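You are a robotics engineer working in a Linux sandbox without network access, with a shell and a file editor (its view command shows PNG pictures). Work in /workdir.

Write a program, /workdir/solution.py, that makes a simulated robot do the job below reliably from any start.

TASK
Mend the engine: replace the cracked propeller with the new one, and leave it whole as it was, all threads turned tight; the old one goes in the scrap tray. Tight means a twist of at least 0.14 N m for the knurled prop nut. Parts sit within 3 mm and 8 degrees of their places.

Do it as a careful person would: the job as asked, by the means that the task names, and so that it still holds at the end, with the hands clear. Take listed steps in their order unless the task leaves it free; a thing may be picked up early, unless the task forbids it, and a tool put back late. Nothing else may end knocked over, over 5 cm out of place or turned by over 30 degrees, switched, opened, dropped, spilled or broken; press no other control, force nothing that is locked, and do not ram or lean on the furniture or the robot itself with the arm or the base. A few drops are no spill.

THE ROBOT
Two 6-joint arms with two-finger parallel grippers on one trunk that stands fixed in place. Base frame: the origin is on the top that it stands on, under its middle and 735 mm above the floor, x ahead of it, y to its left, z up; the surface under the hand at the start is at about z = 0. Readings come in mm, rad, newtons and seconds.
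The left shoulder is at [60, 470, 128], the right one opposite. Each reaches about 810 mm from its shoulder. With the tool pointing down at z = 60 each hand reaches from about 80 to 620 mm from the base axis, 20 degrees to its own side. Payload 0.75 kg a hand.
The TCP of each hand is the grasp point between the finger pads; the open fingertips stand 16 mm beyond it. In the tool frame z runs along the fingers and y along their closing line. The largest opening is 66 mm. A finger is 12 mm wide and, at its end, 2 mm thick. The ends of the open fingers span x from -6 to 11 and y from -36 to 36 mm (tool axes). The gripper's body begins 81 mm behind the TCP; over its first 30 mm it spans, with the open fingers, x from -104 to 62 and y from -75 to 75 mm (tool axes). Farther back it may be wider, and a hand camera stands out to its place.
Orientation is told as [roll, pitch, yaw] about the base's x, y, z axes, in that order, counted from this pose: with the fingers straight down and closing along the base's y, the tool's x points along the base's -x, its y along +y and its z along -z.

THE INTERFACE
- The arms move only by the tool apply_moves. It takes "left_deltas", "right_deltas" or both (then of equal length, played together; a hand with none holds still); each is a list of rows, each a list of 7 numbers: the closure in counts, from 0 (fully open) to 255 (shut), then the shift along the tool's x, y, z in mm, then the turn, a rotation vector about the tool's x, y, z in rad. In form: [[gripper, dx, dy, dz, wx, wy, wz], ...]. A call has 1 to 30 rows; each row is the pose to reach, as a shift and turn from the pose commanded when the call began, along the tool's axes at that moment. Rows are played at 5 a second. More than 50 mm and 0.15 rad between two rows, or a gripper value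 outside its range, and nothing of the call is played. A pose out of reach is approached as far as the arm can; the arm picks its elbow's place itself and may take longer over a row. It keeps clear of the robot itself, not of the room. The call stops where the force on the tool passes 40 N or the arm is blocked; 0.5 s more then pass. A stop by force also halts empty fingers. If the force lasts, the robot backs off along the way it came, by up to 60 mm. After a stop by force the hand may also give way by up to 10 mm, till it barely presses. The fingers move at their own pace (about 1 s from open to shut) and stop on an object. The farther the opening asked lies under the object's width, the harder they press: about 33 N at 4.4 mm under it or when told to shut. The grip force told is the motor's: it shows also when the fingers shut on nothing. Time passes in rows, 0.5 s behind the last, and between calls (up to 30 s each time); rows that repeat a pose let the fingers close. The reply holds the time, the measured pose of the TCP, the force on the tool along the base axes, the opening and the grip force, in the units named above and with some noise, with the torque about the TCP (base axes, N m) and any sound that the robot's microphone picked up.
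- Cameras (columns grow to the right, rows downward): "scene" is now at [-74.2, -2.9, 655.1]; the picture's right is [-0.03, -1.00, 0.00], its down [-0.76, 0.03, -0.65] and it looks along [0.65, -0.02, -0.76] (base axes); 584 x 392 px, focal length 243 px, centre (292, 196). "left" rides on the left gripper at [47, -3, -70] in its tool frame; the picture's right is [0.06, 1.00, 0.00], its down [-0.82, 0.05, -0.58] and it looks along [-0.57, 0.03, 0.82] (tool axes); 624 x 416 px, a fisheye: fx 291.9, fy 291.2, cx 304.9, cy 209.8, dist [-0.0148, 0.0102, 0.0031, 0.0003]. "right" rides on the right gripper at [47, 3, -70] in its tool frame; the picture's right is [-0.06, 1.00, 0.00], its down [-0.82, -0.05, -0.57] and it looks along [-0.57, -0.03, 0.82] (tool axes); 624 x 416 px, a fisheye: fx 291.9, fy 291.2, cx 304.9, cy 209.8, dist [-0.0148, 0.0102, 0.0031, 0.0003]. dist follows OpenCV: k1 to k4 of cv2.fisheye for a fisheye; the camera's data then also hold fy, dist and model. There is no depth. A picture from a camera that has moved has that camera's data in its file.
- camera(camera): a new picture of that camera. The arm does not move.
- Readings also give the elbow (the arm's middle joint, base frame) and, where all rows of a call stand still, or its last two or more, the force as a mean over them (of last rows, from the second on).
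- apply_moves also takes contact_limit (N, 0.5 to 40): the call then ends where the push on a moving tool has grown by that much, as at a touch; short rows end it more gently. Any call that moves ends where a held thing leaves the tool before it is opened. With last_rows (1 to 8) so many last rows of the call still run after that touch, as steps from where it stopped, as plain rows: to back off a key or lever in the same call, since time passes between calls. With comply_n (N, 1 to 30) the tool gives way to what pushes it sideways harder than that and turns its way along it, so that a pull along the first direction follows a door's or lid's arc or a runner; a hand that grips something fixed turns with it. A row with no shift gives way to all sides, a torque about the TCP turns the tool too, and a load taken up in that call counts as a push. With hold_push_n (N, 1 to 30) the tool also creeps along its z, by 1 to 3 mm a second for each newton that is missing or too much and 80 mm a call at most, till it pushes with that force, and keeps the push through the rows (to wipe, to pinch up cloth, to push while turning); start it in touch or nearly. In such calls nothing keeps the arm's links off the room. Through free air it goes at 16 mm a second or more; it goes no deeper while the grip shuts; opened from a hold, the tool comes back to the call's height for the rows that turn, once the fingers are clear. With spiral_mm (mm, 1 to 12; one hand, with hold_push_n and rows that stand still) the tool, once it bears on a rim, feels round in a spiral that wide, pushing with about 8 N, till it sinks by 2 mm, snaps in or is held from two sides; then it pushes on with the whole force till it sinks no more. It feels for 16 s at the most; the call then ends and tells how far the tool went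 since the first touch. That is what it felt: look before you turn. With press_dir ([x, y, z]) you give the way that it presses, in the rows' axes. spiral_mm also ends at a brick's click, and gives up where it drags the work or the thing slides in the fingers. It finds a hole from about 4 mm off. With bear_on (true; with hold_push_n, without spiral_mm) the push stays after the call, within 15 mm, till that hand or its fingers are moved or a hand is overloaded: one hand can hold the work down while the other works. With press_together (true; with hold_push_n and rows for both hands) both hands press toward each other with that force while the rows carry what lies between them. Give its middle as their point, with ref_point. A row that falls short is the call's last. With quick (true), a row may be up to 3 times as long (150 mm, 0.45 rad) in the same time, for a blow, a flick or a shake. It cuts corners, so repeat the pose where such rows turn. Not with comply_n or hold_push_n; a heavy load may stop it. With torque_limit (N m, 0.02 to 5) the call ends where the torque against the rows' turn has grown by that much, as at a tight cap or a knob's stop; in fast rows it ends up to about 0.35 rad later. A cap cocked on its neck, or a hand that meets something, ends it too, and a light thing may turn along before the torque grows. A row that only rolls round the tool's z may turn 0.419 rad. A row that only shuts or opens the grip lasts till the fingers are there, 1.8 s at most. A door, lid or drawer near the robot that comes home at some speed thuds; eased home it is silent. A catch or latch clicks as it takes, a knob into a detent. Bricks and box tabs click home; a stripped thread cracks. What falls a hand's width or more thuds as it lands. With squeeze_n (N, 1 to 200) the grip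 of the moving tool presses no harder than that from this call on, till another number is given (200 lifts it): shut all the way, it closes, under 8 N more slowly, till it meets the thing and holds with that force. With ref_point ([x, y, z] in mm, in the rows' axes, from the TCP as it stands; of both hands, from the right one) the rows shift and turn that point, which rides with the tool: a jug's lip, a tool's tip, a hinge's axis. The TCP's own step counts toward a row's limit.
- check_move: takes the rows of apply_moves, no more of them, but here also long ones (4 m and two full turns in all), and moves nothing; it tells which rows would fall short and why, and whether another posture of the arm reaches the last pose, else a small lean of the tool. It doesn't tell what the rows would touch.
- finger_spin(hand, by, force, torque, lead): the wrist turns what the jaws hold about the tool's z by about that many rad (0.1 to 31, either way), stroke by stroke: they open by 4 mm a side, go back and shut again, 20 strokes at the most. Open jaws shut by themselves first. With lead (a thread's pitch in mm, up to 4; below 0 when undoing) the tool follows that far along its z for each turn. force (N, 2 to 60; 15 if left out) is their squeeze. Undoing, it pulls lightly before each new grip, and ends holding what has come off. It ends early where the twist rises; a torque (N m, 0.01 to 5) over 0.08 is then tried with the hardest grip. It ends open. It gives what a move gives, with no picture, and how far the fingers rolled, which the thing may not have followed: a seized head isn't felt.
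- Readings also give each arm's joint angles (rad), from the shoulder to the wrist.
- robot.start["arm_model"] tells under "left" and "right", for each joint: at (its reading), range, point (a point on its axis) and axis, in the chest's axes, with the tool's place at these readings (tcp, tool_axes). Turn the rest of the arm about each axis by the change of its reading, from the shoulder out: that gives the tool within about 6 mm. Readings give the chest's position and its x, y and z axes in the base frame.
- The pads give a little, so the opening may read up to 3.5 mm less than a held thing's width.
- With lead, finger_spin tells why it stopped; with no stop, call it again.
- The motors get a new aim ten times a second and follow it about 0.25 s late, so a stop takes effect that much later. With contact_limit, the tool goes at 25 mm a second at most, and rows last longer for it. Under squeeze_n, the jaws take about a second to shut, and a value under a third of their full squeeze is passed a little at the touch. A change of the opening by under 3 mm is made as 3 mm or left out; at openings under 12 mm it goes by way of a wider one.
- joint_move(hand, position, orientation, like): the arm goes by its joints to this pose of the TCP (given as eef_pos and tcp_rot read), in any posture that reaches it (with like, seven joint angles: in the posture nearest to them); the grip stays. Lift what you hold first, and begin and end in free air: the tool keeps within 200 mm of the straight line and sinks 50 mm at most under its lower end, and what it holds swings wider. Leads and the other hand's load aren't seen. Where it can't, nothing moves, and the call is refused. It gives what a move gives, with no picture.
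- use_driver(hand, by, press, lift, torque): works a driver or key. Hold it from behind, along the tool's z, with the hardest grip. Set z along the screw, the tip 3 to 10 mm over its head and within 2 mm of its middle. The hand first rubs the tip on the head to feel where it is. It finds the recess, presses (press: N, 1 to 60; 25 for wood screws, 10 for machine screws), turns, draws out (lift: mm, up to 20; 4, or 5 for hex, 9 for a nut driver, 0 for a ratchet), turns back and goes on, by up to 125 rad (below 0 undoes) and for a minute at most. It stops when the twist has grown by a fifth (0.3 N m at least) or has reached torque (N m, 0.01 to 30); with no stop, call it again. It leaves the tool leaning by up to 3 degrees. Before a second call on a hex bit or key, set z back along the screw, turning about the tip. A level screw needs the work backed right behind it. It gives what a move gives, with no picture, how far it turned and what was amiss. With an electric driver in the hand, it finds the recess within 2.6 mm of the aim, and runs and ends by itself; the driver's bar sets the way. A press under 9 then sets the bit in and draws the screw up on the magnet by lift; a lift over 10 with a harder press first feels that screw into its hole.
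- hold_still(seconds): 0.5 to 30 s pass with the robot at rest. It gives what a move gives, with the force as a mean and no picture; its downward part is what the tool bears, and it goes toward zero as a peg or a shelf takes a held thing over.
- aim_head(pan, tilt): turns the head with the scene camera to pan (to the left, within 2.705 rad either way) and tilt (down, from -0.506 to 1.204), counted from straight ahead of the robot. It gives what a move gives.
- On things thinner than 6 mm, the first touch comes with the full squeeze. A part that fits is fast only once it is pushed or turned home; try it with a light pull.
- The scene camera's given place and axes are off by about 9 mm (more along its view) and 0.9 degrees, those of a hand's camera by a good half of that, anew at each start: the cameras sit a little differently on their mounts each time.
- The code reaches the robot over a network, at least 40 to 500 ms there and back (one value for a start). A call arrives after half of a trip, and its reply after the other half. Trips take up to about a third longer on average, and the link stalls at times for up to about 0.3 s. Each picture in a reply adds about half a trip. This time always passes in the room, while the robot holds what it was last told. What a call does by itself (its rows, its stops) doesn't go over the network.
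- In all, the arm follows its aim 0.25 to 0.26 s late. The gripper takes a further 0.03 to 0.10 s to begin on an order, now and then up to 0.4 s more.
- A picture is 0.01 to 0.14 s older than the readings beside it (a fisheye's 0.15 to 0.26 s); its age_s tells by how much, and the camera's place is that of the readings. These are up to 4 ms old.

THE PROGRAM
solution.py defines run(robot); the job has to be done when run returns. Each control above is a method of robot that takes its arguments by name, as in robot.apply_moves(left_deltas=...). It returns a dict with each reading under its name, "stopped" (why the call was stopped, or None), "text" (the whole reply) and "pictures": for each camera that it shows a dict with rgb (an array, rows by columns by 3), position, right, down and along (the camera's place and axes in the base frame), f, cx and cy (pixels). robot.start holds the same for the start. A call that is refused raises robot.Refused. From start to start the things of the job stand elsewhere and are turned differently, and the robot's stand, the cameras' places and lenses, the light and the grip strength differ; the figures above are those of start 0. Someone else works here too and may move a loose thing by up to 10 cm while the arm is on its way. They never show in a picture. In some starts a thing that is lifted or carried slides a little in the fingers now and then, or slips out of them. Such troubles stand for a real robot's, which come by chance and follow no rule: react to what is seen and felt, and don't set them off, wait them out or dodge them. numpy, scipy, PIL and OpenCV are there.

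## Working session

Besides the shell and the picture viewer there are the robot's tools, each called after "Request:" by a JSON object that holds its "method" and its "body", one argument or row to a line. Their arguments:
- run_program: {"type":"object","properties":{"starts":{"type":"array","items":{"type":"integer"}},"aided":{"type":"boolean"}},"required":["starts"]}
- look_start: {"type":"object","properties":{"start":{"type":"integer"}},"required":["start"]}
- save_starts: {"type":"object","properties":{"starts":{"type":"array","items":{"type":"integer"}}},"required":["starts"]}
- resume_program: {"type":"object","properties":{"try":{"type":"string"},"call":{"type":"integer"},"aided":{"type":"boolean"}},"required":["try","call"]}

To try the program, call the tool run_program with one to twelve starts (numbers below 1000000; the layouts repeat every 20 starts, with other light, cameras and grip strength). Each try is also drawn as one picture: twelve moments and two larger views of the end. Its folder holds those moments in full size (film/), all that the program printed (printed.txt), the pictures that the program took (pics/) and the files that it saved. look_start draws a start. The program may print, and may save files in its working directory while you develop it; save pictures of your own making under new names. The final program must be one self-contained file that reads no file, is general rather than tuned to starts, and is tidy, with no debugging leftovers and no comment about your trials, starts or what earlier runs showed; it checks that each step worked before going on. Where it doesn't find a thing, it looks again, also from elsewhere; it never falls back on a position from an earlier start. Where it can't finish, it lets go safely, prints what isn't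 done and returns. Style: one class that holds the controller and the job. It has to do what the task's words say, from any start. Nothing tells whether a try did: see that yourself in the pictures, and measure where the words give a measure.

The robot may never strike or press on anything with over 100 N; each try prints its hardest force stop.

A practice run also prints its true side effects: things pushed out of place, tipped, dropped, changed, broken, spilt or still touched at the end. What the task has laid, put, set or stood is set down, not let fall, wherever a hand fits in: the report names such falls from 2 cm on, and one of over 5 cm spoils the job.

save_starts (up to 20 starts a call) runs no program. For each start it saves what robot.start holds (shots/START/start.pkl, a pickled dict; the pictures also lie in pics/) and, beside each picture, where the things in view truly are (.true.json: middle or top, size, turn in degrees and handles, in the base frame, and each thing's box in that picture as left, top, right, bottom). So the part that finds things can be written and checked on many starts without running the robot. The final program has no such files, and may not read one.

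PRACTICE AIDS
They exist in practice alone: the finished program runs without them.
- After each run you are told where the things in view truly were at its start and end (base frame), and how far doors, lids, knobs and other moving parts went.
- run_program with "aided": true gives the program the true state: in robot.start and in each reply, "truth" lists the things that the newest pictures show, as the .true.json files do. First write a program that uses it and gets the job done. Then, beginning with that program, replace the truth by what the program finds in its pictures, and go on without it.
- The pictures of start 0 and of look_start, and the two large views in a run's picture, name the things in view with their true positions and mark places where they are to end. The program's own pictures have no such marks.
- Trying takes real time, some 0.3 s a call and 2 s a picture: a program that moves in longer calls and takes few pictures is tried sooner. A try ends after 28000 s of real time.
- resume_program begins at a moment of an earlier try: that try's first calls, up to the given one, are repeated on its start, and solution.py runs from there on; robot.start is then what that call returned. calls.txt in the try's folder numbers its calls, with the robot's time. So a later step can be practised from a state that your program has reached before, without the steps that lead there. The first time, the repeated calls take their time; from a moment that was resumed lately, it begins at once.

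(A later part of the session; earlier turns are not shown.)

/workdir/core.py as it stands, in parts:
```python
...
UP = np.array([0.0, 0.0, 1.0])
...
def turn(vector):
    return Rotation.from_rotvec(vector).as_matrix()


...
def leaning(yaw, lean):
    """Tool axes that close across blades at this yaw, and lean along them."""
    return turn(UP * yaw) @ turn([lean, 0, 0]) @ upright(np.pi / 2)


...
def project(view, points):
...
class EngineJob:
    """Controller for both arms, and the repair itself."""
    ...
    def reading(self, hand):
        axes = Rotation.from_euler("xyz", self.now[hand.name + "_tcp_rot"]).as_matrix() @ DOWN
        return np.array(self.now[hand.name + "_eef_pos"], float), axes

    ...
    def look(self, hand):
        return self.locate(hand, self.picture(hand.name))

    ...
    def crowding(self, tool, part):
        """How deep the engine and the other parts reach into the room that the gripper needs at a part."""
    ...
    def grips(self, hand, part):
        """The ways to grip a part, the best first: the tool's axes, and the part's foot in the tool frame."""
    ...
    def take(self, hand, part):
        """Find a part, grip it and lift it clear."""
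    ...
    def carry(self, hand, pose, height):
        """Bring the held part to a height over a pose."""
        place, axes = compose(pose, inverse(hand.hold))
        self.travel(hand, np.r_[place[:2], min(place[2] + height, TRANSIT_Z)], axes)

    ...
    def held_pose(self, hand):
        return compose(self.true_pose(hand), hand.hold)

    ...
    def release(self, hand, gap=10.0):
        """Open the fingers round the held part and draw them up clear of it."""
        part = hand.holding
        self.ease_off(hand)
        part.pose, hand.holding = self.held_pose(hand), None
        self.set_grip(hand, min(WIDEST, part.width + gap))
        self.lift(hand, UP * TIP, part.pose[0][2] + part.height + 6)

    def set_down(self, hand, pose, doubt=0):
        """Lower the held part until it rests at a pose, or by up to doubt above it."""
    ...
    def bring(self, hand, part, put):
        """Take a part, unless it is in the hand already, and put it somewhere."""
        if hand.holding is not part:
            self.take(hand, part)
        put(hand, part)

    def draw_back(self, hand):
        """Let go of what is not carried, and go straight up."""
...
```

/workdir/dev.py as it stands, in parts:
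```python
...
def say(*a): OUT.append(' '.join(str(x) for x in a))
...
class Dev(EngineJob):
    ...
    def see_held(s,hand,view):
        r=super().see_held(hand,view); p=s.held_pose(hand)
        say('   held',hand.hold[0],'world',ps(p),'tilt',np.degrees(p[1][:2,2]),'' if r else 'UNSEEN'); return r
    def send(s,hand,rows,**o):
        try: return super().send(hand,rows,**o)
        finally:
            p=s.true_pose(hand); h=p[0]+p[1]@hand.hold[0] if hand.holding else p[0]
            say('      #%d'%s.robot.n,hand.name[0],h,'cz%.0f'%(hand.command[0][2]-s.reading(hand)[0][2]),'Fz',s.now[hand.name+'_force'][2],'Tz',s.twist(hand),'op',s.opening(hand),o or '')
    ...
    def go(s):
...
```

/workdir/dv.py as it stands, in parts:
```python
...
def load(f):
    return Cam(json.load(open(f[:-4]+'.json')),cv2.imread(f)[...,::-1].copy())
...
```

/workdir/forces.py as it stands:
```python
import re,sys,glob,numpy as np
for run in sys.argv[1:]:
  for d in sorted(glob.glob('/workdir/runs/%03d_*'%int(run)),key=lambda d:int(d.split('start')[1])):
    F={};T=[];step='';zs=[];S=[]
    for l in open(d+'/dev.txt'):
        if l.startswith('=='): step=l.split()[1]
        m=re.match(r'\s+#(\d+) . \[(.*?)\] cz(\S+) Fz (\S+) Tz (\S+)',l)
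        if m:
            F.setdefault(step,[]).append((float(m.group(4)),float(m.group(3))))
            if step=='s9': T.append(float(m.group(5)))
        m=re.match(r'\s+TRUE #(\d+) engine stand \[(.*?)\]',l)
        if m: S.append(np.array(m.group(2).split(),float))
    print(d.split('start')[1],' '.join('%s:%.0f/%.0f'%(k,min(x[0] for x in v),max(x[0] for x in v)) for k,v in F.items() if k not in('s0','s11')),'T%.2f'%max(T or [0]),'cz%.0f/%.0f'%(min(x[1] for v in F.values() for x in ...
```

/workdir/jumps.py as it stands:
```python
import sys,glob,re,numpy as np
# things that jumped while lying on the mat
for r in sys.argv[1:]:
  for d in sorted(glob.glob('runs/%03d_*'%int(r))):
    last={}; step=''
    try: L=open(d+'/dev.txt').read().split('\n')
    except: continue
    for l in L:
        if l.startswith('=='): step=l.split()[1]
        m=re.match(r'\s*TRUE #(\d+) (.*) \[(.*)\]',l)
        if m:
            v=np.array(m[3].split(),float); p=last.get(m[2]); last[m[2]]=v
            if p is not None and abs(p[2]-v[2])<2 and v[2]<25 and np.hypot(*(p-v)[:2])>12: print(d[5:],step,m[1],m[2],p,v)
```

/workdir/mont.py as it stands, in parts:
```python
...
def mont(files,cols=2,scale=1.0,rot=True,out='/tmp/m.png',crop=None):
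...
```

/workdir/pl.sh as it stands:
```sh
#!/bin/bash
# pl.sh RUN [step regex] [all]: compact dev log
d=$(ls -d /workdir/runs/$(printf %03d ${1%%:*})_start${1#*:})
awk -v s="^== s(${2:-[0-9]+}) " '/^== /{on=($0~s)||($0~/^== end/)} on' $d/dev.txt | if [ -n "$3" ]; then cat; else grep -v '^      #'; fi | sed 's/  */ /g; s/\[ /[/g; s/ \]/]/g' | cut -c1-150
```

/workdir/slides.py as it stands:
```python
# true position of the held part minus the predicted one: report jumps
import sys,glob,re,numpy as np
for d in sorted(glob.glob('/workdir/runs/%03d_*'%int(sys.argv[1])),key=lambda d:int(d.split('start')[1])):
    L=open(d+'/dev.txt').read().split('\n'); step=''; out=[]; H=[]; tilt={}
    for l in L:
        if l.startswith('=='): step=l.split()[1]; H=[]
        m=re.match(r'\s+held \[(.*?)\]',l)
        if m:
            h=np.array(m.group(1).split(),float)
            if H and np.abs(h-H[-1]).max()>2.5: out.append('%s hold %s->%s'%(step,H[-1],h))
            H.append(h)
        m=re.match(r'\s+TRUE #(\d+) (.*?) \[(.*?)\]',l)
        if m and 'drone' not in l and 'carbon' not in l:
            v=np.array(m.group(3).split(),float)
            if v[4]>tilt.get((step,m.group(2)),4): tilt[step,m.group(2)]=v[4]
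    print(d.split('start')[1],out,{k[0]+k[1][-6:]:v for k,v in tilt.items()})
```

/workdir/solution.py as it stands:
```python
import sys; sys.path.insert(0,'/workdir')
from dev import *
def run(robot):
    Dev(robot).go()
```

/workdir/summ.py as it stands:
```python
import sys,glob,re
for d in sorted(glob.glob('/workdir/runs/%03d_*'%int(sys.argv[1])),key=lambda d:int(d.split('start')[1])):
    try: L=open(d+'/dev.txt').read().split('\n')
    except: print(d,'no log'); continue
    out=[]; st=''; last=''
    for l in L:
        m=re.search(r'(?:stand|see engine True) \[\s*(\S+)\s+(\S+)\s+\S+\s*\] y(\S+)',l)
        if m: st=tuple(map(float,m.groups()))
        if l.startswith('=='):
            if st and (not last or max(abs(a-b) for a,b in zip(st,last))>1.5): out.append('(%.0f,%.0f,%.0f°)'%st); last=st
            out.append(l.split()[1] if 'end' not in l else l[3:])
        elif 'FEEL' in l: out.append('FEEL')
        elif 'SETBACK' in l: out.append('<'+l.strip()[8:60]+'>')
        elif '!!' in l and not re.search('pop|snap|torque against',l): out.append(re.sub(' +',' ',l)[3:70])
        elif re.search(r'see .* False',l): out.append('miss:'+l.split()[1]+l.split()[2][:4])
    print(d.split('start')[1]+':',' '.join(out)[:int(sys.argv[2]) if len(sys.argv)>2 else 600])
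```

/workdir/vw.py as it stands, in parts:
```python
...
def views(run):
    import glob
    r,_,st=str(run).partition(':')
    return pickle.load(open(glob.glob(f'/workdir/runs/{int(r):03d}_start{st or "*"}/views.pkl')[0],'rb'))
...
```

```bash
cd /workdir; cp core.py solution.py; sed -i 's/|torque against/|torque grew/' summ.py; python summ.py 28 300; python jumps.py 28; python slides.py 28 | grep -v '\[\] {}'; for s in 152 131; do ./pl.sh 28:$s 7 all | awk '/SETBACK/{c=1} {print} c&&++n>6{exit}' | cut -c1-110 | tail -32; done
```

```text
103: s0 (-40,-2,-0°) s1 (-40,-0,-0°) s2 s3 s4 s5 s6 s7 s8 s9 s10 end #749 t991 real 1612
117: s0 (-40,-2,-0°) s1 (-40,-0,1°) s2 (-42,-3,1°) s3 s4 s5 s6 s7 s8 (-43,-6,-1°) s9 s10 end #743 t1057 real 1700
122: s0 (-40,-3,0°) s1 (-40,-1,0°) s2 s3 s4 s5 s6 s7 s8 (-42,-2,-0°) s9 s10 end #745 t914 real 1514
131: s0 (-40,-3,-0°) s1 (-40,-1,0°) s2 (-42,-3,1°) s3 s4 s5 s6 s7 <the prop nut has been moved> s8 (-44,-6,-0°) s9 s10 end #823 t1099 real 1793
132: s0 (-40,-3,-0°) s1 (-40,-0,0°) s2 (-41,-3,0°) s3 s4 s5 s6 s7 s8 s9 (-43,-4,1°) s10 end #784 t1048 real 1734
135: s0 (-40,-3,0°) s1 (-40,-1,0°) s2 s3 s4 s5 s6 s7 FEEL s8 (-42,-4,-1°) s9 s10 end #744 t981 real 1655
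136: s0 (-40,-3,-0°) s1 (-40,-0,0°) s2 (-42,-3,1°) s3 s4 s5 s6 s7 s8 (-45,-10,-1°) s9 s10 end #745 t964 real 1583
138: s0 (-40,-3,-0°) s1 (-40,-1,1°) s2 s3 s4 s5 s6 s7 s8 (-41,-5,-1°) s9 s10 end #750 t1138 real 1812
140: s0 (-40,-3,0°) s1 (-40,-0,0°) s2 s3 s4 s5 s6 s7 s8 (-44,-8,-2°) s9 s10 end #755 t1065 real 1725
149: s0 (-40,-3,0°) s1 (-40,-0,0°) s2 s3 s4 s5 s6 s7 s8 (-43,-5,-1°) s9 s10 end #724 t940 real 1584
152: s0 (-40,-3,0°) s1 (-40,-0,0°) s2 (-41,-2,0°) s3 s4 s5 s6 s7 <the prop nut has been moved> FEEL s8 s9 s10 end #776 t1153 real 1832
156: s0 (-40,-3,-0°) s1 (-40,-0,0°) s2 s3 s4 s5 s6 s7 s8 (-42,-4,-1°) s9 s10 end #764 t1050 real 1721
028_start131 s7 527 knurled prop nut [   0. -240.   13.  -51.    0.] [  18. -271.   12.  -49.    0.]
028_start131 s7 528 knurled prop nut [  18. -271.   12.  -49.    0.] [  44. -309.   12.  -47.    0.]
028_start152 s7 502 knurled prop nut [   3. -240.   12.  -43.    0.] [  28. -178.   12.  -35.    0.]
135 [] {'s7op nut': np.float64(5.0)}
136 [] {'s6washer': np.float64(5.0)}
138 [] {'s7op nut': np.float64(6.0)}
140 [] {'s3washer': np.float64(5.0)}
152 [] {'s7op nut': np.float64(5.0)}
== s7 #496 t728 put the nut on
 #497 r [-41.3 1.1 165.3] cz5 Fz -2.7 Tz 0.01 op 34.8 
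 #498 r [-41.1 0.1 198.3] cz2 Fz -2.2 Tz 0.02 op 34.8 
 #499 r [-0.2 -239.4 198.8] cz1 Fz 2.5 Tz -0.02 op 34.8 
 #500 r [0.9 -238.8 82.6] cz-4 Fz 2.2 Tz 0.03 op 34.8 
 view44 #501 r sup56 sur [-0.3 -0. -0.3] tool [0.6 -238.8 82.3]
 see prop nut True [-0.6 -240.3 12.] y0.2 
 TRUE #502 knurled prop nut [28. -178. 12. -35. 0.]
 #502 r [-0.3 -239.2 75.5] cz-4 Fz 2.8 Tz 0.03 op 34.8 
 #503 r [-0.8 -240.4 68.7] cz-4 Fz 3.2 Tz 0.01 op 34.8 
 #504 r [0.3 -240.2 62.3] cz-5 Fz 3.5 Tz 0.02 op 34.8 
 #505 r [0.6 -240.2 54.7] cz-4 Fz 4.2 Tz 0.01 op 34.8 
 #506 r [-0.5 -240.7 49.9] cz-4 Fz 3.0 Tz 0.04 op 34.8 
 #507 r [-0.4 -240.5 46.2] cz-4 Fz 3.8 Tz 0.04 op 34.8 
 #508 r [-0.2 -240.5 43.3] cz-4 Fz 1.9 Tz 0.07 op 34.8 
 #509 r [-1.2 -240.9 41.1] cz-4 Fz 2.1 Tz 0.04 op 34.8 
 #510 r [-1. -240.5 39.4] cz-4 Fz 2.5 Tz 0.07 op 34.8 
 #511 r [-0.6 -240.4 37.5] cz-4 Fz 3.1 Tz 0.05 op 34.8 
 #512 r [-0.2 -240.3 35.8] cz-4 Fz 3.6 Tz 0.03 op 34.8 
 #513 r [-1.1 -239.7 33.8] cz-4 Fz 3.8 Tz 0.05 op 34.8 
 #514 r [-1.3 -239.9 32.1] cz-5 Fz 3.3 Tz 0.04 op 34.8 
 #515 r [-0.7 -239.6 28.7] cz-3 Fz 3.5 Tz 0.05 op 34.8 
 lower True [-0.6 -239.5 9.7] goal [-0.6 -240.3 12.] drag 3.5
 view45 #516 r sup33 sur [0.5 0.1 0.4] tool [-0.2 -239.5 29.]
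 see prop nut True [25.2 -178.4 12.] y0.2 
 SETBACK the prop nut has been moved
 #517 r [-2.5 -240.4 28.8] cz2 Fz -1.8 Tz 0.02 op 34.8 
 #518 r [-5. -241.8 31.1] cz5 Fz -5.4 Tz 0.04 op 34.8 
 #519 r [-1.8 -240.1 36.4] cz4 Fz -3.3 Tz 0.05 op 34.8 
 #520 r [-1. -240.1 41.9] cz4 Fz -3.8 Tz 0.07 op 34.8 
 #521 r [-0.4 -239.8 46.4] cz4 Fz -4.5 Tz 0.02 op 34.8 
 #522 r [0. -239.6 51.5] cz4 Fz -5.4 Tz 0.04 op 34.8 
== s7 #521 t685 put the nut on
 #522 r [-41.5 0.9 166.4] cz3 Fz -3.6 Tz -0.02 op 34.8 
 #523 r [-42.1 0.4 200.4] cz-0 Fz -4.3 Tz -0.01 op 34.8 
 #524 r [-0.8 -238.6 197.5] cz2 Fz 2.4 Tz -0.01 op 34.8 
 #525 r [-0.2 -237.6 83.] cz-4 Fz 4.2 Tz 0.02 op 34.8 
 view45 #526 r sup58 sur [-0.3 0. -0.2] tool [-0.5 -237.6 82.8]
 see prop nut True [-0.9 -240.4 12.] y0.1 
 TRUE #527 knurled prop nut [18. -271. 12. -49. 0.]
 #527 r [-0.4 -238.5 75.1] cz-3 Fz 3.1 Tz 0.03 op 34.8 
 TRUE #528 knurled prop nut [44. -309. 12. -47. 0.]
 #528 r [-0.7 -239.3 69.] cz-4 Fz 3.7 Tz -0.02 op 34.8 
 #529 r [-1.4 -239.8 62.2] cz-4 Fz 2.6 Tz -0.01 op 34.8 
 #530 r [-0.4 -239.8 55.5] cz-4 Fz 3.0 Tz 0.02 op 34.8 
 #531 r [-1.1 -240.4 50.2] cz-4 Fz 3.5 Tz 0.02 op 34.8 
 #532 r [-1. -240.3 46.9] cz-5 Fz 3.1 Tz 0.02 op 34.8 
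 #533 r [-0.8 -240.2 43.3] cz-4 Fz 3.3 Tz 0.0 op 34.8 
 #534 r [-0.4 -240. 41.5] cz-5 Fz 3.7 Tz 0.04 op 34.8 
 #535 r [-0.8 -240.4 39.4] cz-4 Fz 3.8 Tz 0.06 op 34.8 
 #536 r [-1.6 -240.7 37.1] cz-4 Fz 2.7 Tz 0.04 op 34.8 
 #537 r [-1.8 -240.8 34.5] cz-4 Fz 2.4 Tz 0.04 op 34.8 
 #538 r [-1.2 -240.8 33.2] cz-4 Fz 2.7 Tz 0.07 op 34.8 
 #539 r [-0.6 -240.4 30.9] cz-4 Fz 3.6 Tz 0.01 op 34.8 
 lower True [-0.7 -240.3 11.9] goal [-0.9 -240.4 12.] drag 2.7
 view46 #540 r sup37 sur [-0.1 0.3 0.1] tool [-0.7 -240.2 31.]
 see prop nut True [44. -309.2 12.] y0.1 
 SETBACK the prop nut has been moved
 #541 r [-2.1 -240.7 30.7] cz1 Fz -1.3 Tz -0.03 op 34.8 
 #542 r [-4.7 -242.7 30.9] cz6 Fz -3.8 Tz -0.03 op 34.8 
 #543 r [-2.8 -241.7 34.6] cz7 Fz -5.7 Tz -0.05 op 34.8 
 #544 r [-2.1 -241.3 39.4] cz8 Fz -6.2 Tz -0.01 op 34.8 
 #545 r [-1.3 -240.5 45.2] cz7 Fz -4.9 Tz 0.01 op 34.8 
 #546 r [-1.1 -240.5 49.7] cz7 Fz -5.4 Tz 0.0 op 34.8 
```

```bash
cd /workdir; cat > gripmap.py <<'E'
from vw import *
from multiprocessing import Pool
def one(d):
    S=pickle.load(open(d+'/s7.pkl','rb')); J=EngineJob.__new__(EngineJob); J.__dict__.update(S); h=J.right; rows=[d]
    for y in range(-140,-341,-25):
        r='%5d '%y
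        for x in range(-100,101,25):
            if np.hypot(x,y+240)>112 or np.hypot(x+80,y+280)<42: r+='     .     '; continue
            J.nut.pose=(np.array([x,y,12.]),np.eye(3)); W=J.grips(h,J.nut)
            if not W: r+='   NONE    '; continue
            a,f=W[0]; c=J.crowding((J.nut.pose[0]-a@f,a),J.nut)
            r+='%4.0f%s%2d/%-2.0f '%(np.degrees(np.arctan2(-a[1,0],-a[0,0])),'L' if a[2,2]>-.95 else ' ',len(W),c)
        rows.append(r)
    return '\n'.join(rows)
with Pool(2) as p: print('\n'.join(p.map(one,['runs/028_start140','runs/028_start152'])))
E
time python gripmap.py
```

```text
runs/028_start140
 -140      .          .       90L 2/0    90L 3/0    90L 5/0    90L 5/0   -45 11/0       .          .     
 -165      .      180L 2/0   135L 2/0   135L 4/0   135L 4/0   -45  7/0    45 12/0    45 15/0       .     
 -190  135  8/0   -90  3/1   -90  3/1   -90  5/1   -45  7/0    45  9/0    90 12/0    90 13/0    90 14/0  
 -215  135  9/0   -90 10/0   -90  5/0   180  8/0    45 10/0    45 12/0    90 13/0    90 15/0    90 15/0  
 -240  -45L 3/0       .       45  3/6    45 10/0    90 12/0    90 13/0    90 13/0    90 15/0    90 16/0  
 -265      .          .          .      180  6/0    90 13/0    90 13/0    90 14/0    90 15/0    90 17/0  
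 -290      .          .          .      180  6/0    90 13/0    90 13/0    90 14/0    90 16/0    90 17/0  
 -315      .          .      135L 4/0   135 11/0    90 15/0    90 15/0    90 15/0    90 16/0       .     
 -340      .          .       90  9/0    90 14/0    90 14/0    90 15/0    90 15/0       .          .     
runs/028_start152
 -140      .          .       90L 1/0    90L 3/0    90L 5/0    90L 5/0   -45  9/0       .          .     
 -165      .      180L 2/0   135L 2/0   135L 4/0   135L 4/0   -45  6/0    45 13/0    45 16/0       .     
 -190  135  8/0   180L 3/0   135L 3/0   135L 5/0   -45  6/0    45 10/0    90 13/0    90 14/0    90 14/0  
 -215  135  9/0   -90 10/0   -90  5/0   180  8/0    45 11/0    45 13/0    90 14/0    90 15/0    90 15/0  
 -240  -45L 3/0       .     -135  2/3    45 11/0    90 13/0    90 13/0    90 13/0    90 15/0    90 17/0  
 -265      .          .          .      180  8/0    90 13/0    90 13/0    90 14/0    90 15/0    90 18/0  
 -290      .          .          .      180  6/0    90 12/0    90 12/0    90 13/0    90 15/0    90 17/0  
 -315      .          .      135L 4/0   135 11/0    90 14/0    90 14/0    90 14/0    90 14/0       .     
 -340      .          .       90  8/0    90 12/0    90 12/0    90 13/0    90 13/0       .          .     
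real	0m9.278s
user	0m17.973s
sys	0m0.080s
```

```bash
cd /workdir; cat > exp.py <<'E'
from dev import *
import glob
def which(start):
    for f in glob.glob('/workdir/shots/1??/start.pkl'):
        s=pickle.load(open(f,'rb'))
        if np.allclose(s['pictures']['scene']['position'],start['pictures']['scene']['position'],atol=0.02) and np.allclose(s['pictures']['right']['position'],start['pictures']['right']['position'],atol=0.3): return int(f.split('/')[-2])
class Exp(Dev):
    force=None
    def grips(s,hand,part):
        W=super().grips(hand,part)
        if s.force is not None and not part.mounted:
            side,height=part.grasp; a=s.force
            return [(a,np.array([side,0,11.])-a.T@(UP*max(height,5.5)))]
        return W
    def displace(s,part,spot):
        """Leave the part at spot while the job believes it at its old place."""
        h=s.right; old=part.pose
        part.pose=(np.r_[spot,12.],np.eye(3)); a=s.grips(h,part)[0][0]; part.pose=old
        lean=np.arcsin(-a[2,0]); s.force=leaning(0,lean)
        if abs(s.force[2,0]-a[2,0])>.01: s.force=leaning(0,-lean)
        s.take(h,part); s.force=None
        def goal():
            r=a@h.hold[1].T; return np.r_[spot,12.],turn(UP*np.arctan2(r[1,0],r[0,0]))
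        s.carry(h,goal(),40); s.see_held(h,s.look(h)); s.set_down(h,goal()); s.release(h); s.draw_back(h)
        part.pose=old; say('  DISPLACED',spot)
    def steps(s):
        S=EngineJob.steps(s); n=which(s.robot.start); r=s.right; out=S[:3]
        plan=PLAN[n]
        if isinstance(plan,dict): out=S; s.drops=plan
        else:
            for spot in plan:
                out+=[('displace',lambda spot=spot:s.displace(s.nut,spot)),('on',lambda:s.bring(r,s.nut,s.slip_on)),('off',lambda:s.bring(r,s.nut,s.park))]
            out=out[:-1]
        def wrap(i,t,f):
            def g(): say('== s%d #%d'%(i,s.robot.n),t); f()
            return g
        return [(t,wrap(i,t,f)) for i,(t,f) in enumerate(out)]
    drops={}
    def steer(s,hand,point,goal,axes,rise,gain=0.5):
        super().steer(hand,point,goal,axes,rise,gain)
        if hand.holding and s.drops.get(hand.holding.name):
            way,low,high=s.drops[hand.holding.name][0]; z=s.held_pose(hand)[0][2]
            if rise*way>0 and low<z<high:
                s.drops[hand.holding.name].pop(0); say('  DROP',hand.holding.name,z)
                w=min(66,hand.holding.width+10); g=int(255*(1-w/66))
                s.robot.apply_moves(**{hand.name+'_deltas':[[g,0,0,0,0,0,0]]*3})
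                s.now=s.robot.apply_moves(**{hand.name+'_deltas':[[g,0,0,-12,0,0,0],[g,0,0,-25,0,0,0]]+[[g,0,0,-(70 if hand.holding is s.cone else 35),0,0,0]]*3})
                hand.command=s.reading(hand); s.send(hand,np.zeros((6,6)))
PLAN={100:[(0,-142),(-25,-190),(-40,-320)],101:[(-30,-160),(20,-150),(-25,-265)],102:[(-100,-215),(-35,-240),(0,-170)],
      104:[(-95,-185),(25,-330),(-20,-215)],112:[(0,-142),(-30,-175),(-100,-220)],120:[(-25,-145),(15,-195),(110,-240)],
      105:{'spinner cone':[(1,112,125)],'washer':[(1,124,136),(1,16,30)],'prop nut':[(1,136,141),(1,16,30)]},
      106:{'cracked propeller':[(1,113,125)],'new propeller':[(1,23,33)],'spinner cone':[(-1,18,30),(1,18,30)]},
      107:{'cracked propeller':[(-1,25,45)],'new propeller':[(-1,120,136)],'washer':[(-1,20,40),(-1,128,139)],'prop nut':[(-1,20,40)]},
      108:{'new propeller':[(1,32,50)],'spinner cone':[(-1,112,126)]},
      109:{'washer':[(1,146,160)]},110:{'prop nut':[(1,146,160)]}}
E
cat > solution.py <<'E'
import sys; sys.path.insert(0,'/workdir')
from exp import *
def run(robot):
    Exp(robot).go()
E
python -c "
from exp import *
print([which(pickle.load(open(f'shots/{n}/start.pkl','rb'))) for n in PLAN])"
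```

```text
[100, 101, 102, 104, 112, 120, 105, 106, 107, 108, 109, 110]
```

Request:
{"method": "run_program", "body": {
  "starts": [100,101,102,104,112,120,105,106,107,108,109,110],
  "aided": true
}}

```text
start 100: the program ran to its end; ended at 503 s after 392 calls; force stops 0; side effects: none; picture: runs/029_start100/film.png
truly, at the start (base frame, mm): engine stand middle [327.0, -10.0, 77.0], turned -89.0 degrees; new propeller middle [442.0, -229.0, 26.0], turned -89.0 degrees; spinner cone middle [329.0, -10.0, 140.0], turned -89.0 degrees; cracked propeller middle [329.0, -10.0, 115.0], turned -89.0 degrees; scrap tray top [457.0, 196.0, 16.0], turned -89.0 degrees; teal project board middle [369.0, -10.0, 14.0], turned -89.0 degrees; scrap tray middle [457.0, 196.0, 23.0], turned -89.0 degrees; engine leaflet middle [646.0, -109.0, 133.0], turned -90.0 degrees
truly, at the end (base frame, mm): engine stand middle [326.0, -12.0, 77.0], turned -89.0 degrees; new propeller middle [442.0, -229.0, 26.0], turned -89.0 degrees; prop washer middle [328.0, -13.0, 124.0], turned -87.0 degrees; knurled prop nut middle [321.0, 4.0, 131.0], turned 128.0 degrees; spinner cone middle [293.0, -292.0, 46.0], turned -90.0 degrees; cracked propeller middle [328.0, -12.0, 115.0], turned -89.0 degrees; scrap tray top [457.0, 196.0, 16.0], turned -89.0 degrees; scrap tray middle [457.0, 196.0, 23.0], turned -89.0 degrees; teal project board middle [369.0, -10.0, 14.0], turned -89.0 degrees; engine leaflet middle [646.0, -109.0, 133.0], turned -90.0 degrees
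Stopped: the prop nut is not to be seen. Not done: on; off; displace; on; off; displace; on.

start 101: the program ran to its end; ended at 1230 s after 803 calls; force stops 0; side effects: none; picture: runs/029_start101/film.png
truly, at the start (base frame, mm): engine stand middle [328.0, -20.0, 77.0], turned -90.0 degrees; new propeller middle [440.0, -240.0, 26.0], turned -90.0 degrees; spinner cone middle [330.0, -20.0, 140.0], turned -90.0 degrees; cracked propeller middle [330.0, -20.0, 115.0], turned -90.0 degrees; scrap tray top [460.0, 185.0, 16.0], turned -90.0 degrees; teal project board middle [370.0, -20.0, 14.0], turned -90.0 degrees; scrap tray middle [460.0, 185.0, 23.0], turned -90.0 degrees; engine leaflet middle [641.0, -49.0, 133.0], turned -89.0 degrees
truly, at the end (base frame, mm): engine stand middle [334.0, -10.0, 77.0], turned -86.0 degrees; new propeller middle [440.0, -240.0, 26.0], turned -90.0 degrees; prop washer middle [336.0, -10.0, 124.0], turned -85.0 degrees; knurled prop nut middle [345.0, -285.0, 19.0], turned -159.0 degrees; spinner cone middle [290.0, -300.0, 46.0], turned -91.0 degrees; cracked propeller middle [336.0, -10.0, 115.0], turned -85.0 degrees; scrap tray top [460.0, 185.0, 16.0], turned -90.0 degrees; scrap tray middle [460.0, 185.0, 23.0], turned -90.0 degrees; teal project board middle [370.0, -20.0, 14.0], turned -90.0 degrees; engine leaflet middle [641.0, -49.0, 133.0], turned -89.0 degrees
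Trying again: the prop nut does not sit right
Trying again: the fingers missed the prop nut
Stopped: the prop nut is not to be seen. Not done: on.

start 102: the program ran to its end; ended at 953 s after 744 calls; force stops 0; side effects: none; picture: runs/029_start102/film.png
truly, at the start (base frame, mm): engine stand middle [328.0, -70.0, 77.0], turned -90.0 degrees; new propeller middle [440.0, -290.0, 26.0], turned -90.0 degrees; spinner cone middle [330.0, -70.0, 140.0], turned -90.0 degrees; cracked propeller middle [330.0, -70.0, 115.0], turned -90.0 degrees; scrap tray top [460.0, 135.0, 16.0], turned -90.0 degrees; teal project board middle [370.0, -70.0, 14.0], turned -90.0 degrees; scrap tray middle [460.0, 135.0, 23.0], turned -90.0 degrees; engine leaflet middle [644.0, -190.0, 133.0], turned -89.0 degrees
truly, at the end (base frame, mm): engine stand middle [325.0, -79.0, 77.0], turned -90.0 degrees; new propeller middle [440.0, -290.0, 26.0], turned -90.0 degrees; prop washer middle [327.0, -79.0, 124.0], turned -90.0 degrees; knurled prop nut middle [327.0, -79.0, 140.0], turned 159.0 degrees; spinner cone middle [291.0, -350.0, 46.0], turned -90.0 degrees; cracked propeller middle [327.0, -79.0, 115.0], turned -90.0 degrees; scrap tray top [460.0, 135.0, 16.0], turned -90.0 degrees; teal project board middle [370.0, -70.0, 14.0], turned -90.0 degrees; scrap tray middle [460.0, 135.0, 23.0], turned -90.0 degrees; engine leaflet middle [644.0, -190.0, 133.0], turned -89.0 degrees
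Trying again: the prop nut has been moved
The engine is mended.

start 104: the program ran to its end; ended at 849 s after 660 calls; force stops 0; side effects: none; picture: runs/029_start104/film.png
truly, at the start (base frame, mm): engine stand middle [328.0, -20.0, 77.0], turned -90.0 degrees; new propeller middle [440.0, -240.0, 26.0], turned -90.0 degrees; spinner cone middle [330.0, -20.0, 140.0], turned -90.0 degrees; cracked propeller middle [330.0, -20.0, 115.0], turned -90.0 degrees; scrap tray top [460.0, 185.0, 16.0], turned -90.0 degrees; teal project board middle [370.0, -20.0, 14.0], turned -90.0 degrees; scrap tray middle [460.0, 185.0, 23.0], turned -90.0 degrees; engine leaflet middle [643.0, -20.0, 133.0], turned -90.0 degrees
truly, at the end (base frame, mm): engine stand middle [327.0, -23.0, 77.0], turned -90.0 degrees; new propeller middle [440.0, -240.0, 26.0], turned -90.0 degrees; prop washer middle [329.0, -23.0, 124.0], turned -90.0 degrees; knurled prop nut middle [329.0, -23.0, 140.0], turned 67.0 degrees; spinner cone middle [290.0, -300.0, 46.0], turned -90.0 degrees; cracked propeller middle [329.0, -23.0, 115.0], turned -90.0 degrees; scrap tray top [460.0, 185.0, 16.0], turned -90.0 degrees; teal project board middle [370.0, -20.0, 14.0], turned -90.0 degrees; scrap tray middle [460.0, 185.0, 23.0], turned -90.0 degrees; engine leaflet middle [643.0, -20.0, 133.0], turned -90.0 degrees
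The engine is mended.

start 112: the program ran to its end; ended at 900 s after 708 calls; force stops 0; side effects: none; picture: runs/029_start112/film.png
truly, at the start (base frame, mm): engine stand middle [282.0, -81.0, 77.0], turned -89.0 degrees; new propeller middle [397.0, -300.0, 26.0], turned -89.0 degrees; spinner cone middle [284.0, -81.0, 140.0], turned -89.0 degrees; cracked propeller middle [284.0, -81.0, 115.0], turned -89.0 degrees; scrap tray top [412.0, 125.0, 16.0], turned -89.0 degrees; teal project board middle [324.0, -81.0, 14.0], turned -89.0 degrees; scrap tray middle [412.0, 125.0, 23.0], turned -89.0 degrees; engine leaflet middle [593.0, -70.0, 133.0], turned -90.0 degrees
truly, at the end (base frame, mm): engine stand middle [282.0, -82.0, 77.0], turned -89.0 degrees; new propeller middle [397.0, -300.0, 26.0], turned -89.0 degrees; prop washer middle [284.0, -82.0, 124.0], turned -89.0 degrees; knurled prop nut middle [284.0, -82.0, 140.0], turned -111.0 degrees; spinner cone middle [246.0, -362.0, 46.0], turned -89.0 degrees; cracked propeller middle [284.0, -82.0, 115.0], turned -89.0 degrees; scrap tray top [412.0, 125.0, 16.0], turned -89.0 degrees; teal project board middle [325.0, -81.0, 14.0], turned -89.0 degrees; scrap tray middle [412.0, 125.0, 23.0], turned -89.0 degrees; engine leaflet middle [593.0, -70.0, 133.0], turned -90.0 degrees
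The engine is mended.

start 120: the program ran to its end; ended at 921 s after 697 calls; force stops 0; side effects: none; picture: runs/029_start120/film.png
truly, at the start (base frame, mm): engine stand middle [327.0, -10.0, 77.0], turned -89.0 degrees; new propeller middle [442.0, -229.0, 26.0], turned -89.0 degrees; spinner cone middle [329.0, -10.0, 140.0], turned -89.0 degrees; cracked propeller middle [329.0, -10.0, 115.0], turned -89.0 degrees; scrap tray top [457.0, 196.0, 16.0], turned -89.0 degrees; teal project board middle [369.0, -10.0, 14.0], turned -89.0 degrees; scrap tray middle [457.0, 196.0, 23.0], turned -89.0 degrees; engine leaflet middle [646.0, -109.0, 133.0], turned -90.0 degrees
truly, at the end (base frame, mm): engine stand middle [323.0, -19.0, 77.0], turned -90.0 degrees; new propeller middle [442.0, -229.0, 26.0], turned -89.0 degrees; prop washer middle [325.0, -19.0, 124.0], turned -89.0 degrees; knurled prop nut middle [325.0, -19.0, 140.0], turned -157.0 degrees; spinner cone middle [292.0, -292.0, 46.0], turned -89.0 degrees; cracked propeller middle [325.0, -19.0, 115.0], turned -89.0 degrees; scrap tray top [457.0, 196.0, 16.0], turned -89.0 degrees; teal project board middle [369.0, -10.0, 14.0], turned -89.0 degrees; scrap tray middle [457.0, 196.0, 23.0], turned -89.0 degrees; engine leaflet middle [646.0, -109.0, 133.0], turned -90.0 degrees; drone prop middle [296.0, 709.0, 219.0], turned -7.0 degrees
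The engine is mended.

start 105: the program ran to its end; ended at 442 s after 299 calls; force stops 0; side effects: none; picture: runs/029_start105/film.png
truly, at the start (base frame, mm): engine stand middle [328.0, -20.0, 77.0], turned -90.0 degrees; new propeller middle [440.0, -240.0, 26.0], turned -90.0 degrees; spinner cone middle [330.0, -20.0, 140.0], turned -90.0 degrees; cracked propeller middle [330.0, -20.0, 115.0], turned -90.0 degrees; scrap tray top [460.0, 185.0, 16.0], turned -90.0 degrees; scrap tray middle [460.0, 185.0, 23.0], turned -90.0 degrees; teal project board middle [370.0, -20.0, 14.0], turned -90.0 degrees; engine leaflet middle [639.0, -38.0, 133.0], turned -91.0 degrees
truly, at the end (base frame, mm): engine stand middle [337.0, -10.0, 77.0], turned -90.0 degrees; new propeller middle [440.0, -240.0, 26.0], turned -90.0 degrees; spinner cone middle [339.0, -10.0, 140.0], turned -91.0 degrees; cracked propeller middle [338.0, -10.0, 115.0], turned -89.0 degrees; scrap tray top [460.0, 185.0, 16.0], turned -90.0 degrees; teal project board middle [370.0, -20.0, 14.0], turned -90.0 degrees; scrap tray middle [460.0, 185.0, 23.0], turned -90.0 degrees; engine leaflet middle [639.0, -38.0, 133.0], turned -91.0 degrees
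Trying again: the spinner cone slipped out of the fingers
Trying again: the spinner cone does not come off
Trying again: the spinner cone does not come off
Trying again: the spinner cone does not come off
Trying again: the spinner cone does not come off
Trying again: the spinner cone does not come off
Trying again: the spinner cone does not come off
Trying again: the spinner cone does not come off
Stopped: too many setbacks. Not done: take the spinner cone off; take the nut off; take the washer off; put the cracked propeller in the scrap tray; put the new propeller on; put the washer on; put the nut on; tighten the nut; put the spinner cone on; take the hands away.

start 106: the program ran to its end; ended at 1271 s after 1011 calls; force stops 0; side effects: none; picture: runs/029_start106/film.png
truly, at the start (base frame, mm): engine stand middle [328.0, -20.0, 77.0], turned -90.0 degrees; new propeller middle [440.0, -240.0, 26.0], turned -90.0 degrees; spinner cone middle [330.0, -20.0, 140.0], turned -90.0 degrees; cracked propeller middle [330.0, -20.0, 115.0], turned -90.0 degrees; scrap tray top [460.0, 185.0, 16.0], turned -90.0 degrees; teal project board middle [370.0, -20.0, 14.0], turned -90.0 degrees; scrap tray middle [460.0, 185.0, 23.0], turned -90.0 degrees; engine leaflet middle [643.0, -20.0, 133.0], turned -90.0 degrees
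truly, at the end (base frame, mm): engine stand middle [322.0, -31.0, 77.0], turned -92.0 degrees; new propeller middle [324.0, -31.0, 115.0], turned -92.0 degrees; spinner cone middle [324.0, -31.0, 140.0], turned -93.0 degrees; cracked propeller middle [461.0, 186.0, 22.0], turned -91.0 degrees; scrap tray top [463.0, 186.0, 16.0], turned -91.0 degrees; scrap tray middle [463.0, 186.0, 23.0], turned -91.0 degrees; teal project board middle [370.0, -20.0, 14.0], turned -90.0 degrees; engine leaflet middle [643.0, -20.0, 133.0], turned -90.0 degrees
Trying again: the spinner cone slipped out of the fingers
Trying again: the spinner cone slipped out of the fingers
Trying again: the cracked propeller slipped out of the fingers
Trying again: the new propeller slipped out of the fingers
The engine is mended.

start 107: the program ran to its end; ended at 410 s after 227 calls; force stops 0; side effects: none; picture: runs/029_start107/film.png
truly, at the start (base frame, mm): engine stand middle [328.0, -19.0, 77.0], turned -91.0 degrees; new propeller middle [437.0, -241.0, 26.0], turned -91.0 degrees; spinner cone middle [330.0, -19.0, 140.0], turned -91.0 degrees; cracked propeller middle [330.0, -19.0, 115.0], turned -91.0 degrees; scrap tray top [464.0, 184.0, 16.0], turned -91.0 degrees; scrap tray middle [464.0, 184.0, 23.0], turned -91.0 degrees; teal project board middle [370.0, -20.0, 14.0], turned -91.0 degrees; engine leaflet middle [643.0, -20.0, 133.0], turned -90.0 degrees
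truly, at the end (base frame, mm): engine stand middle [326.0, -23.0, 77.0], turned -90.0 degrees; new propeller middle [437.0, -241.0, 26.0], turned -91.0 degrees; prop washer middle [329.0, -23.0, 124.0], turned -91.0 degrees; knurled prop nut middle [367.0, -258.0, 19.0], turned -140.0 degrees; spinner cone middle [285.0, -297.0, 46.0], turned -91.0 degrees; cracked propeller middle [329.0, -23.0, 115.0], turned -91.0 degrees; scrap tray top [464.0, 184.0, 16.0], turned -91.0 degrees; scrap tray middle [464.0, 184.0, 23.0], turned -91.0 degrees; teal project board middle [370.0, -20.0, 14.0], turned -91.0 degrees; engine leaflet middle [643.0, -20.0, 133.0], turned -90.0 degrees
Trying again: the prop nut slipped out of the fingers
Stopped: the prop nut is not to be seen. Not done: take the nut off; take the washer off; put the cracked propeller in the scrap tray; put the new propeller on; put the washer on; put the nut on; tighten the nut; put the spinner cone on; take the hands away.

start 108: the program ran to its end; ended at 1168 s after 677 calls; force stops 0; side effects: none; picture: runs/029_start108/film.png
truly, at the start (base frame, mm): engine stand middle [329.0, -30.0, 77.0], turned -89.0 degrees; new propeller middle [445.0, -248.0, 26.0], turned -89.0 degrees; spinner cone middle [331.0, -30.0, 140.0], turned -89.0 degrees; cracked propeller middle [331.0, -30.0, 115.0], turned -89.0 degrees; scrap tray top [456.0, 177.0, 16.0], turned -89.0 degrees; teal project board middle [371.0, -29.0, 14.0], turned -89.0 degrees; scrap tray middle [456.0, 177.0, 23.0], turned -89.0 degrees; engine leaflet middle [643.0, -10.0, 133.0], turned -91.0 degrees
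truly, at the end (base frame, mm): engine stand middle [327.0, -33.0, 77.0], turned -88.0 degrees; new propeller middle [427.0, -250.0, 23.0], turned -84.0 degrees; prop washer middle [376.0, -340.0, 15.0], turned -89.0 degrees; knurled prop nut middle [375.0, -270.0, 19.0], turned -134.0 degrees; spinner cone middle [296.0, -312.0, 46.0], turned -89.0 degrees; cracked propeller middle [457.0, 180.0, 22.0], turned -89.0 degrees; scrap tray top [458.0, 178.0, 16.0], turned -89.0 degrees; scrap tray middle [458.0, 178.0, 23.0], turned -89.0 degrees; teal project board middle [371.0, -29.0, 14.0], turned -89.0 degrees; engine leaflet middle [643.0, -10.0, 133.0], turned -91.0 degrees
Trying again: the new propeller slipped out of the fingers
Trying again: cannot get over the new propeller
Trying again: cannot get over the new propeller
Trying again: cannot get over the new propeller
Trying again: cannot get over the new propeller
Trying again: cannot get over the new propeller
Trying again: cannot get over the new propeller
Trying again: cannot get over the new propeller
Stopped: too many setbacks. Not done: put the new propeller on; put the washer on; put the nut on; tighten the nut; put the spinner cone on; take the hands away.

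start 109: the program ran to its end; ended at 1263 s after 754 calls; force stops 0; side effects: none; picture: runs/029_start109/film.png
truly, at the start (base frame, mm): engine stand middle [329.0, -20.0, 77.0], turned -89.0 degrees; new propeller middle [445.0, -238.0, 26.0], turned -89.0 degrees; spinner cone middle [331.0, -20.0, 140.0], turned -89.0 degrees; cracked propeller middle [331.0, -20.0, 115.0], turned -89.0 degrees; scrap tray top [457.0, 187.0, 16.0], turned -89.0 degrees; teal project board middle [371.0, -20.0, 14.0], turned -89.0 degrees; scrap tray middle [457.0, 187.0, 23.0], turned -89.0 degrees; engine leaflet middle [643.0, -20.0, 133.0], turned -90.0 degrees
truly, at the end (base frame, mm): engine stand middle [328.0, -21.0, 77.0], turned -89.0 degrees; new propeller middle [330.0, -22.0, 115.0], turned -89.0 degrees; spinner cone middle [330.0, -21.0, 140.0], turned -88.0 degrees; cracked propeller middle [458.0, 188.0, 22.0], turned -88.0 degrees; scrap tray top [459.0, 188.0, 16.0], turned -89.0 degrees; scrap tray middle [459.0, 188.0, 23.0], turned -89.0 degrees; teal project board middle [371.0, -19.0, 14.0], turned -89.0 degrees; engine leaflet middle [643.0, -20.0, 133.0], turned -90.0 degrees
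Trying again: the washer slipped out of the fingers
The engine is mended.

start 110: the program ran to its end; ended at 977 s after 776 calls; force stops 0; side effects: none; picture: runs/029_start110/film.png
truly, at the start (base frame, mm): engine stand middle [328.0, -20.0, 77.0], turned -90.0 degrees; new propeller middle [440.0, -240.0, 26.0], turned -90.0 degrees; spinner cone middle [330.0, -20.0, 140.0], turned -90.0 degrees; cracked propeller middle [330.0, -20.0, 115.0], turned -90.0 degrees; scrap tray top [460.0, 185.0, 16.0], turned -90.0 degrees; teal project board middle [370.0, -20.0, 14.0], turned -90.0 degrees; scrap tray middle [460.0, 185.0, 23.0], turned -90.0 degrees; engine leaflet middle [638.0, -37.0, 133.0], turned -91.0 degrees
truly, at the end (base frame, mm): engine stand middle [321.0, -38.0, 77.0], turned -96.0 degrees; new propeller middle [323.0, -38.0, 115.0], turned -96.0 degrees; spinner cone middle [323.0, -38.0, 140.0], turned -95.0 degrees; cracked propeller middle [459.0, 186.0, 22.0], turned -90.0 degrees; scrap tray top [458.0, 186.0, 16.0], turned -90.0 degrees; scrap tray middle [458.0, 186.0, 23.0], turned -90.0 degrees; teal project board middle [370.0, -20.0, 14.0], turned -90.0 degrees; engine leaflet middle [638.0, -37.0, 133.0], turned -91.0 degrees
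Trying again: the prop nut slipped out of the fingers
The engine is mended.
```

```bash
cd /workdir; ./pl.sh 29:105 1 all | awk '/op 5[0-9]/||/TRUE/||/SETBACK/||/DROP/||/!!/||/see/' | cut -c1-120 | head -56; python forces.py 24 28 | cut -c1-60
```

```text
 see spinner cone True [-40. -0.5 105.6] y0.7 | stand [-40. -0.7 12.] y0.7
 #25 r [-39.9 1.4 127.] cz8 Fz 2.1 Tz -0.02 op 54.9 
 #26 r [-40.2 -1. 105.7] cz13 Fz -12.6 Tz -0.01 op 54.9 
 TRUE #27 engine stand [-43. -3. 12. 1. 0.]
 TRUE #27 spinner cone [-41. -3. 106. 0. 0.]
 TRUE #27 cracked propeller [-41. -3. 109. 1. 0.]
 #27 r [-41.6 -3.2 106.2] cz17 Fz -20.8 Tz 0.06 op 54.9 
 TRUE #28 engine stand [-43. -3. 14. 0. 0.]
 TRUE #28 spinner cone [-41. -3. 108. 0. 0.]
 TRUE #28 cracked propeller [-41. -3. 111. 0. 0.]
 #28 r [-41.5 -3.3 108.2] cz20 Fz -23.1 Tz 0.03 op 54.9 
 TRUE #29 engine stand [-42. -1. 17. 0. 0.]
 TRUE #29 spinner cone [-40. -2. 112. 0. 0.]
 TRUE #29 cracked propeller [-40. -2. 114. 0. 0.]
 #29 r [-40.2 -2.5 112.1] cz21 Fz -23.8 Tz 0.01 op 54.9 
 DROP spinner cone 112.06347176598135
 TRUE #30 engine stand [-42. -1. 12. 0. 0.]
 TRUE #30 spinner cone [-40. -1. 106. 0. 0.]
 TRUE #30 cracked propeller [-40. -1. 109. 1. 0.]
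 SETBACK the spinner cone slipped out of the fingers
 see spinner cone True [-39.7 -1.9 105.6] y-0.1 | stand [-39.7 -1.9 12.] y-0.1
 see spinner cone True [-39.6 -1.9 105.7] y0.5 | stand [-39.7 -2. 12.] y0.5
 #55 r [-40.2 -0.2 127.] cz9 Fz 0.3 Tz -0.02 op 54.9 
 #56 r [-39.8 -2. 105.8] cz14 Fz -9.7 Tz 0.0 op 54.9 
 TRUE #57 engine stand [-44. -5. 12. 0. 0.]
 TRUE #57 spinner cone [-41. -5. 106. 0. 0.]
 TRUE #57 cracked propeller [-42. -5. 109. 1. 0.]
 #57 r [-41.4 -5.5 106.4] cz18 Fz -19.8 Tz 0.09 op 54.9 
 TRUE #58 engine stand [-43. -4. 14. 0. 0.]
 TRUE #58 spinner cone [-41. -4. 108. 0. 0.]
 TRUE #58 cracked propeller [-42. -4. 111. 1. 0.]
 #58 r [-41. -4.3 108.7] cz21 Fz -22.4 Tz 0.01 op 54.9 
 TRUE #59 engine stand [-42. -2. 14. -1. 0.]
 TRUE #59 cracked propeller [-40. -2. 111. 0. 0.]
 #59 r [-39.7 -3.3 108.7] cz26 Fz -20.8 Tz -0.03 op 54.9 
 TRUE #60 engine stand [-41. -1. 17. 0. 1.]
 TRUE #60 spinner cone [-39. -2. 112. -1. 1.]
 TRUE #60 cracked propeller [-40. -2. 114. 1. 1.]
 #60 r [-39.1 -2.4 112.6] cz27 Fz -23.0 Tz 0.01 op 54.9 
 #61 r [-38.8 -1.9 112.6] cz25 Fz -18.5 Tz -0.02 op 54.9 
 TRUE #62 engine stand [-40. 1. 16. 0. 1.]
 TRUE #62 cracked propeller [-39. 0. 113. 1. 1.]
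 #62 r [-37.9 -0.4 112.2] cz24 Fz -15.6 Tz 0.01 op 54.9 
 TRUE #63 engine stand [-41. -1. 12. 0. 1.]
 TRUE #63 spinner cone [-39. -2. 107. 0. 1.]
 TRUE #63 cracked propeller [-40. -1. 109. 1. 1.]
 #63 r [-39. -2. 107.2] cz28 Fz -14.5 Tz 0.03 op 54.9 
 #64 r [-39.1 -1.1 106.5] cz27 Fz -11.5 Tz -0.03 op 54.9 
 TRUE #65 engine stand [-39. 0. 12. 1. 0.]
 TRUE #65 spinner cone [-37. 0. 106. 0. 0.]
 TRUE #65 cracked propeller [-38. 0. 109. 2. 0.]
 SETBACK the spinner cone does not come off
 see spinner cone True [-37.4 -0.1 105.2] y1.2 | stand [-37.6 -0.3 12.] y1.2
 #94 r [-37.7 1.7 127.1] cz9 Fz 1.9 Tz 0.04 op 54.9 
 #95 r [-37.8 -0.8 105.4] cz14 Fz -12.7 Tz -0.02 op 54.9 
 TRUE #96 engine stand [-41. -2. 12. 1. 0.]
17 s1:-11/11 s2:-5/15 s3:-5/11 s4:-5/10 s5:-7/10 s6:-6/12 s7
18 s1:-13/12 s2:-6/10 s3:-7/15 s4:-6/7 s5:-8/6 s6:-6/11 s7:-
19 s1:-6/19 s2:-6/12 s3:-6/13 s4:-7/9 s5:-8/11 s6:-6/9 s7:-6
20 s1:-19/11 s2:-6/14 s3:-6/12 s4:-6/8 s5:-5/7 s6:-6/7 s7:-6
21 s1:-16/11 s2:-6/12 s3:-6/18 s4:-6/11 s5:-5/8 s6:-6/6 s7:-
22 s1:-17/17 s2:-6/16 s3:-6/12 s4:-6/8 s5:-6/13 s6:-6/9 s7:-
23 s1:-17/19 s2:-6/12 s3:-6/12 s4:-6/10 T0.00 cz-10/21 stand
24 s1:-19/15 s2:-6/18 s3:-6/14 s4:-7/10 s5:-5/8 s6:-6/7 s7:-
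26 s1:-6/17 s2:-7/13 s3:-6/14 s4:-7/8 s5:-6/7 s6:-6/7 s7:-7/
27 s1:-7/14 s2:-7/10 s3:-6/13 s4:-6/11 s5:-7/6 s6:-7/8 s7:-7
30 s1:-6/15 s2:-6/12 s3:-6/11 s4:-6/11 s5:-7/9 s6:-6/9 s7:-6
36 s1:-6/18 s2:-6/15 s3:-6/13 s4:-8/8 s5:-8/7 s6:-7/6 s7:-6/
103 s1:-10/15 s2:-6/11 s3:-6/16 s4:-6/8 s5:-6/15 s6:-7/13 s7
117 s1:-14/20 s2:-6/11 s3:-6/12 s4:-6/8 s5:-8/10 s6:-5/9 s7:
122 s1:-8/14 s2:-6/11 s3:-6/19 s4:-6/9 s5:-5/10 s6:-6/12 s7:
131 s1:-16/19 s2:-6/10 s3:-5/17 s4:-6/8 s5:-9/8 s6:-6/11 s7:
132 s1:-10/15 s2:-5/19 s3:-5/14 s4:-6/11 s5:-8/12 s6:-6/8 s7
135 s1:-10/16 s2:-6/12 s3:-6/14 s4:-6/10 s5:-8/12 s6:-7/8 s7
136 s1:-14/12 s2:-6/13 s3:-6/12 s4:-6/8 s5:-6/7 s6:-6/7 s7:-
138 s1:-10/14 s2:-7/14 s3:-7/20 s4:-6/8 s5:-8/11 s6:-6/6 s7:
140 s1:-6/11 s2:-6/12 s3:-6/14 s4:-6/9 s5:-6/10 s6:-6/6 s7:-
149 s1:-6/13 s2:-6/10 s3:-6/12 s4:-7/10 s5:-8/7 s6:-6/6 s7:-
152 s1:-19/14 s2:-6/12 s3:-6/16 s4:-6/9 s5:-6/12 s6:-6/11 s7
156 s1:-6/10 s2:-6/12 s3:-6/14 s4:-6/10 s5:-7/10 s6:-6/7 s7:
```

```bash
cd /workdir; python - <<'E'
from vw import *
V=views('28:156'); v=V[0]; ims=[]
def mark(v):
    im=v.rgb[...,::-1].copy(); im=cv2.resize(im,None,fx=2,fy=2,interpolation=cv2.INTER_CUBIC)
    for p,c in (((-40-38,58,23),(0,255,0)),((-40+35,55,23),(255,0,255)),((-40-30,45,23),(0,255,255))):
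        q=project(v,np.array(p,float)); cv2.circle(im,(int(2*q[0]+1),int(2*q[1]+1)),4,c,-1)
    q=2*project(v,np.array([-40,20,50.])); x,y=int(q[0]),int(q[1])
    im=cv2.copyMakeBorder(im,300,300,300,300,0)[y+300-220:y+300+220,x+300-220:x+300+220]
    return np.ascontiguousarray(im[::-1,::-1])
for i in (0,4,9,10,11): ims.append(mark(V[i]))
f=cv2.imread(sorted(__import__('glob').glob('runs/028_start156/film/*'))[1]); print(f.shape)
h,w=f.shape[:2]; ims.append(cv2.resize(f[int(h*.2):int(h*.75),int(w*.3):int(w*.3)+int(h*.55)],(440,440),interpolation=cv2.INTER_CUBIC))
mont(ims,3)
E
```

```text
(400, 640, 3)
```

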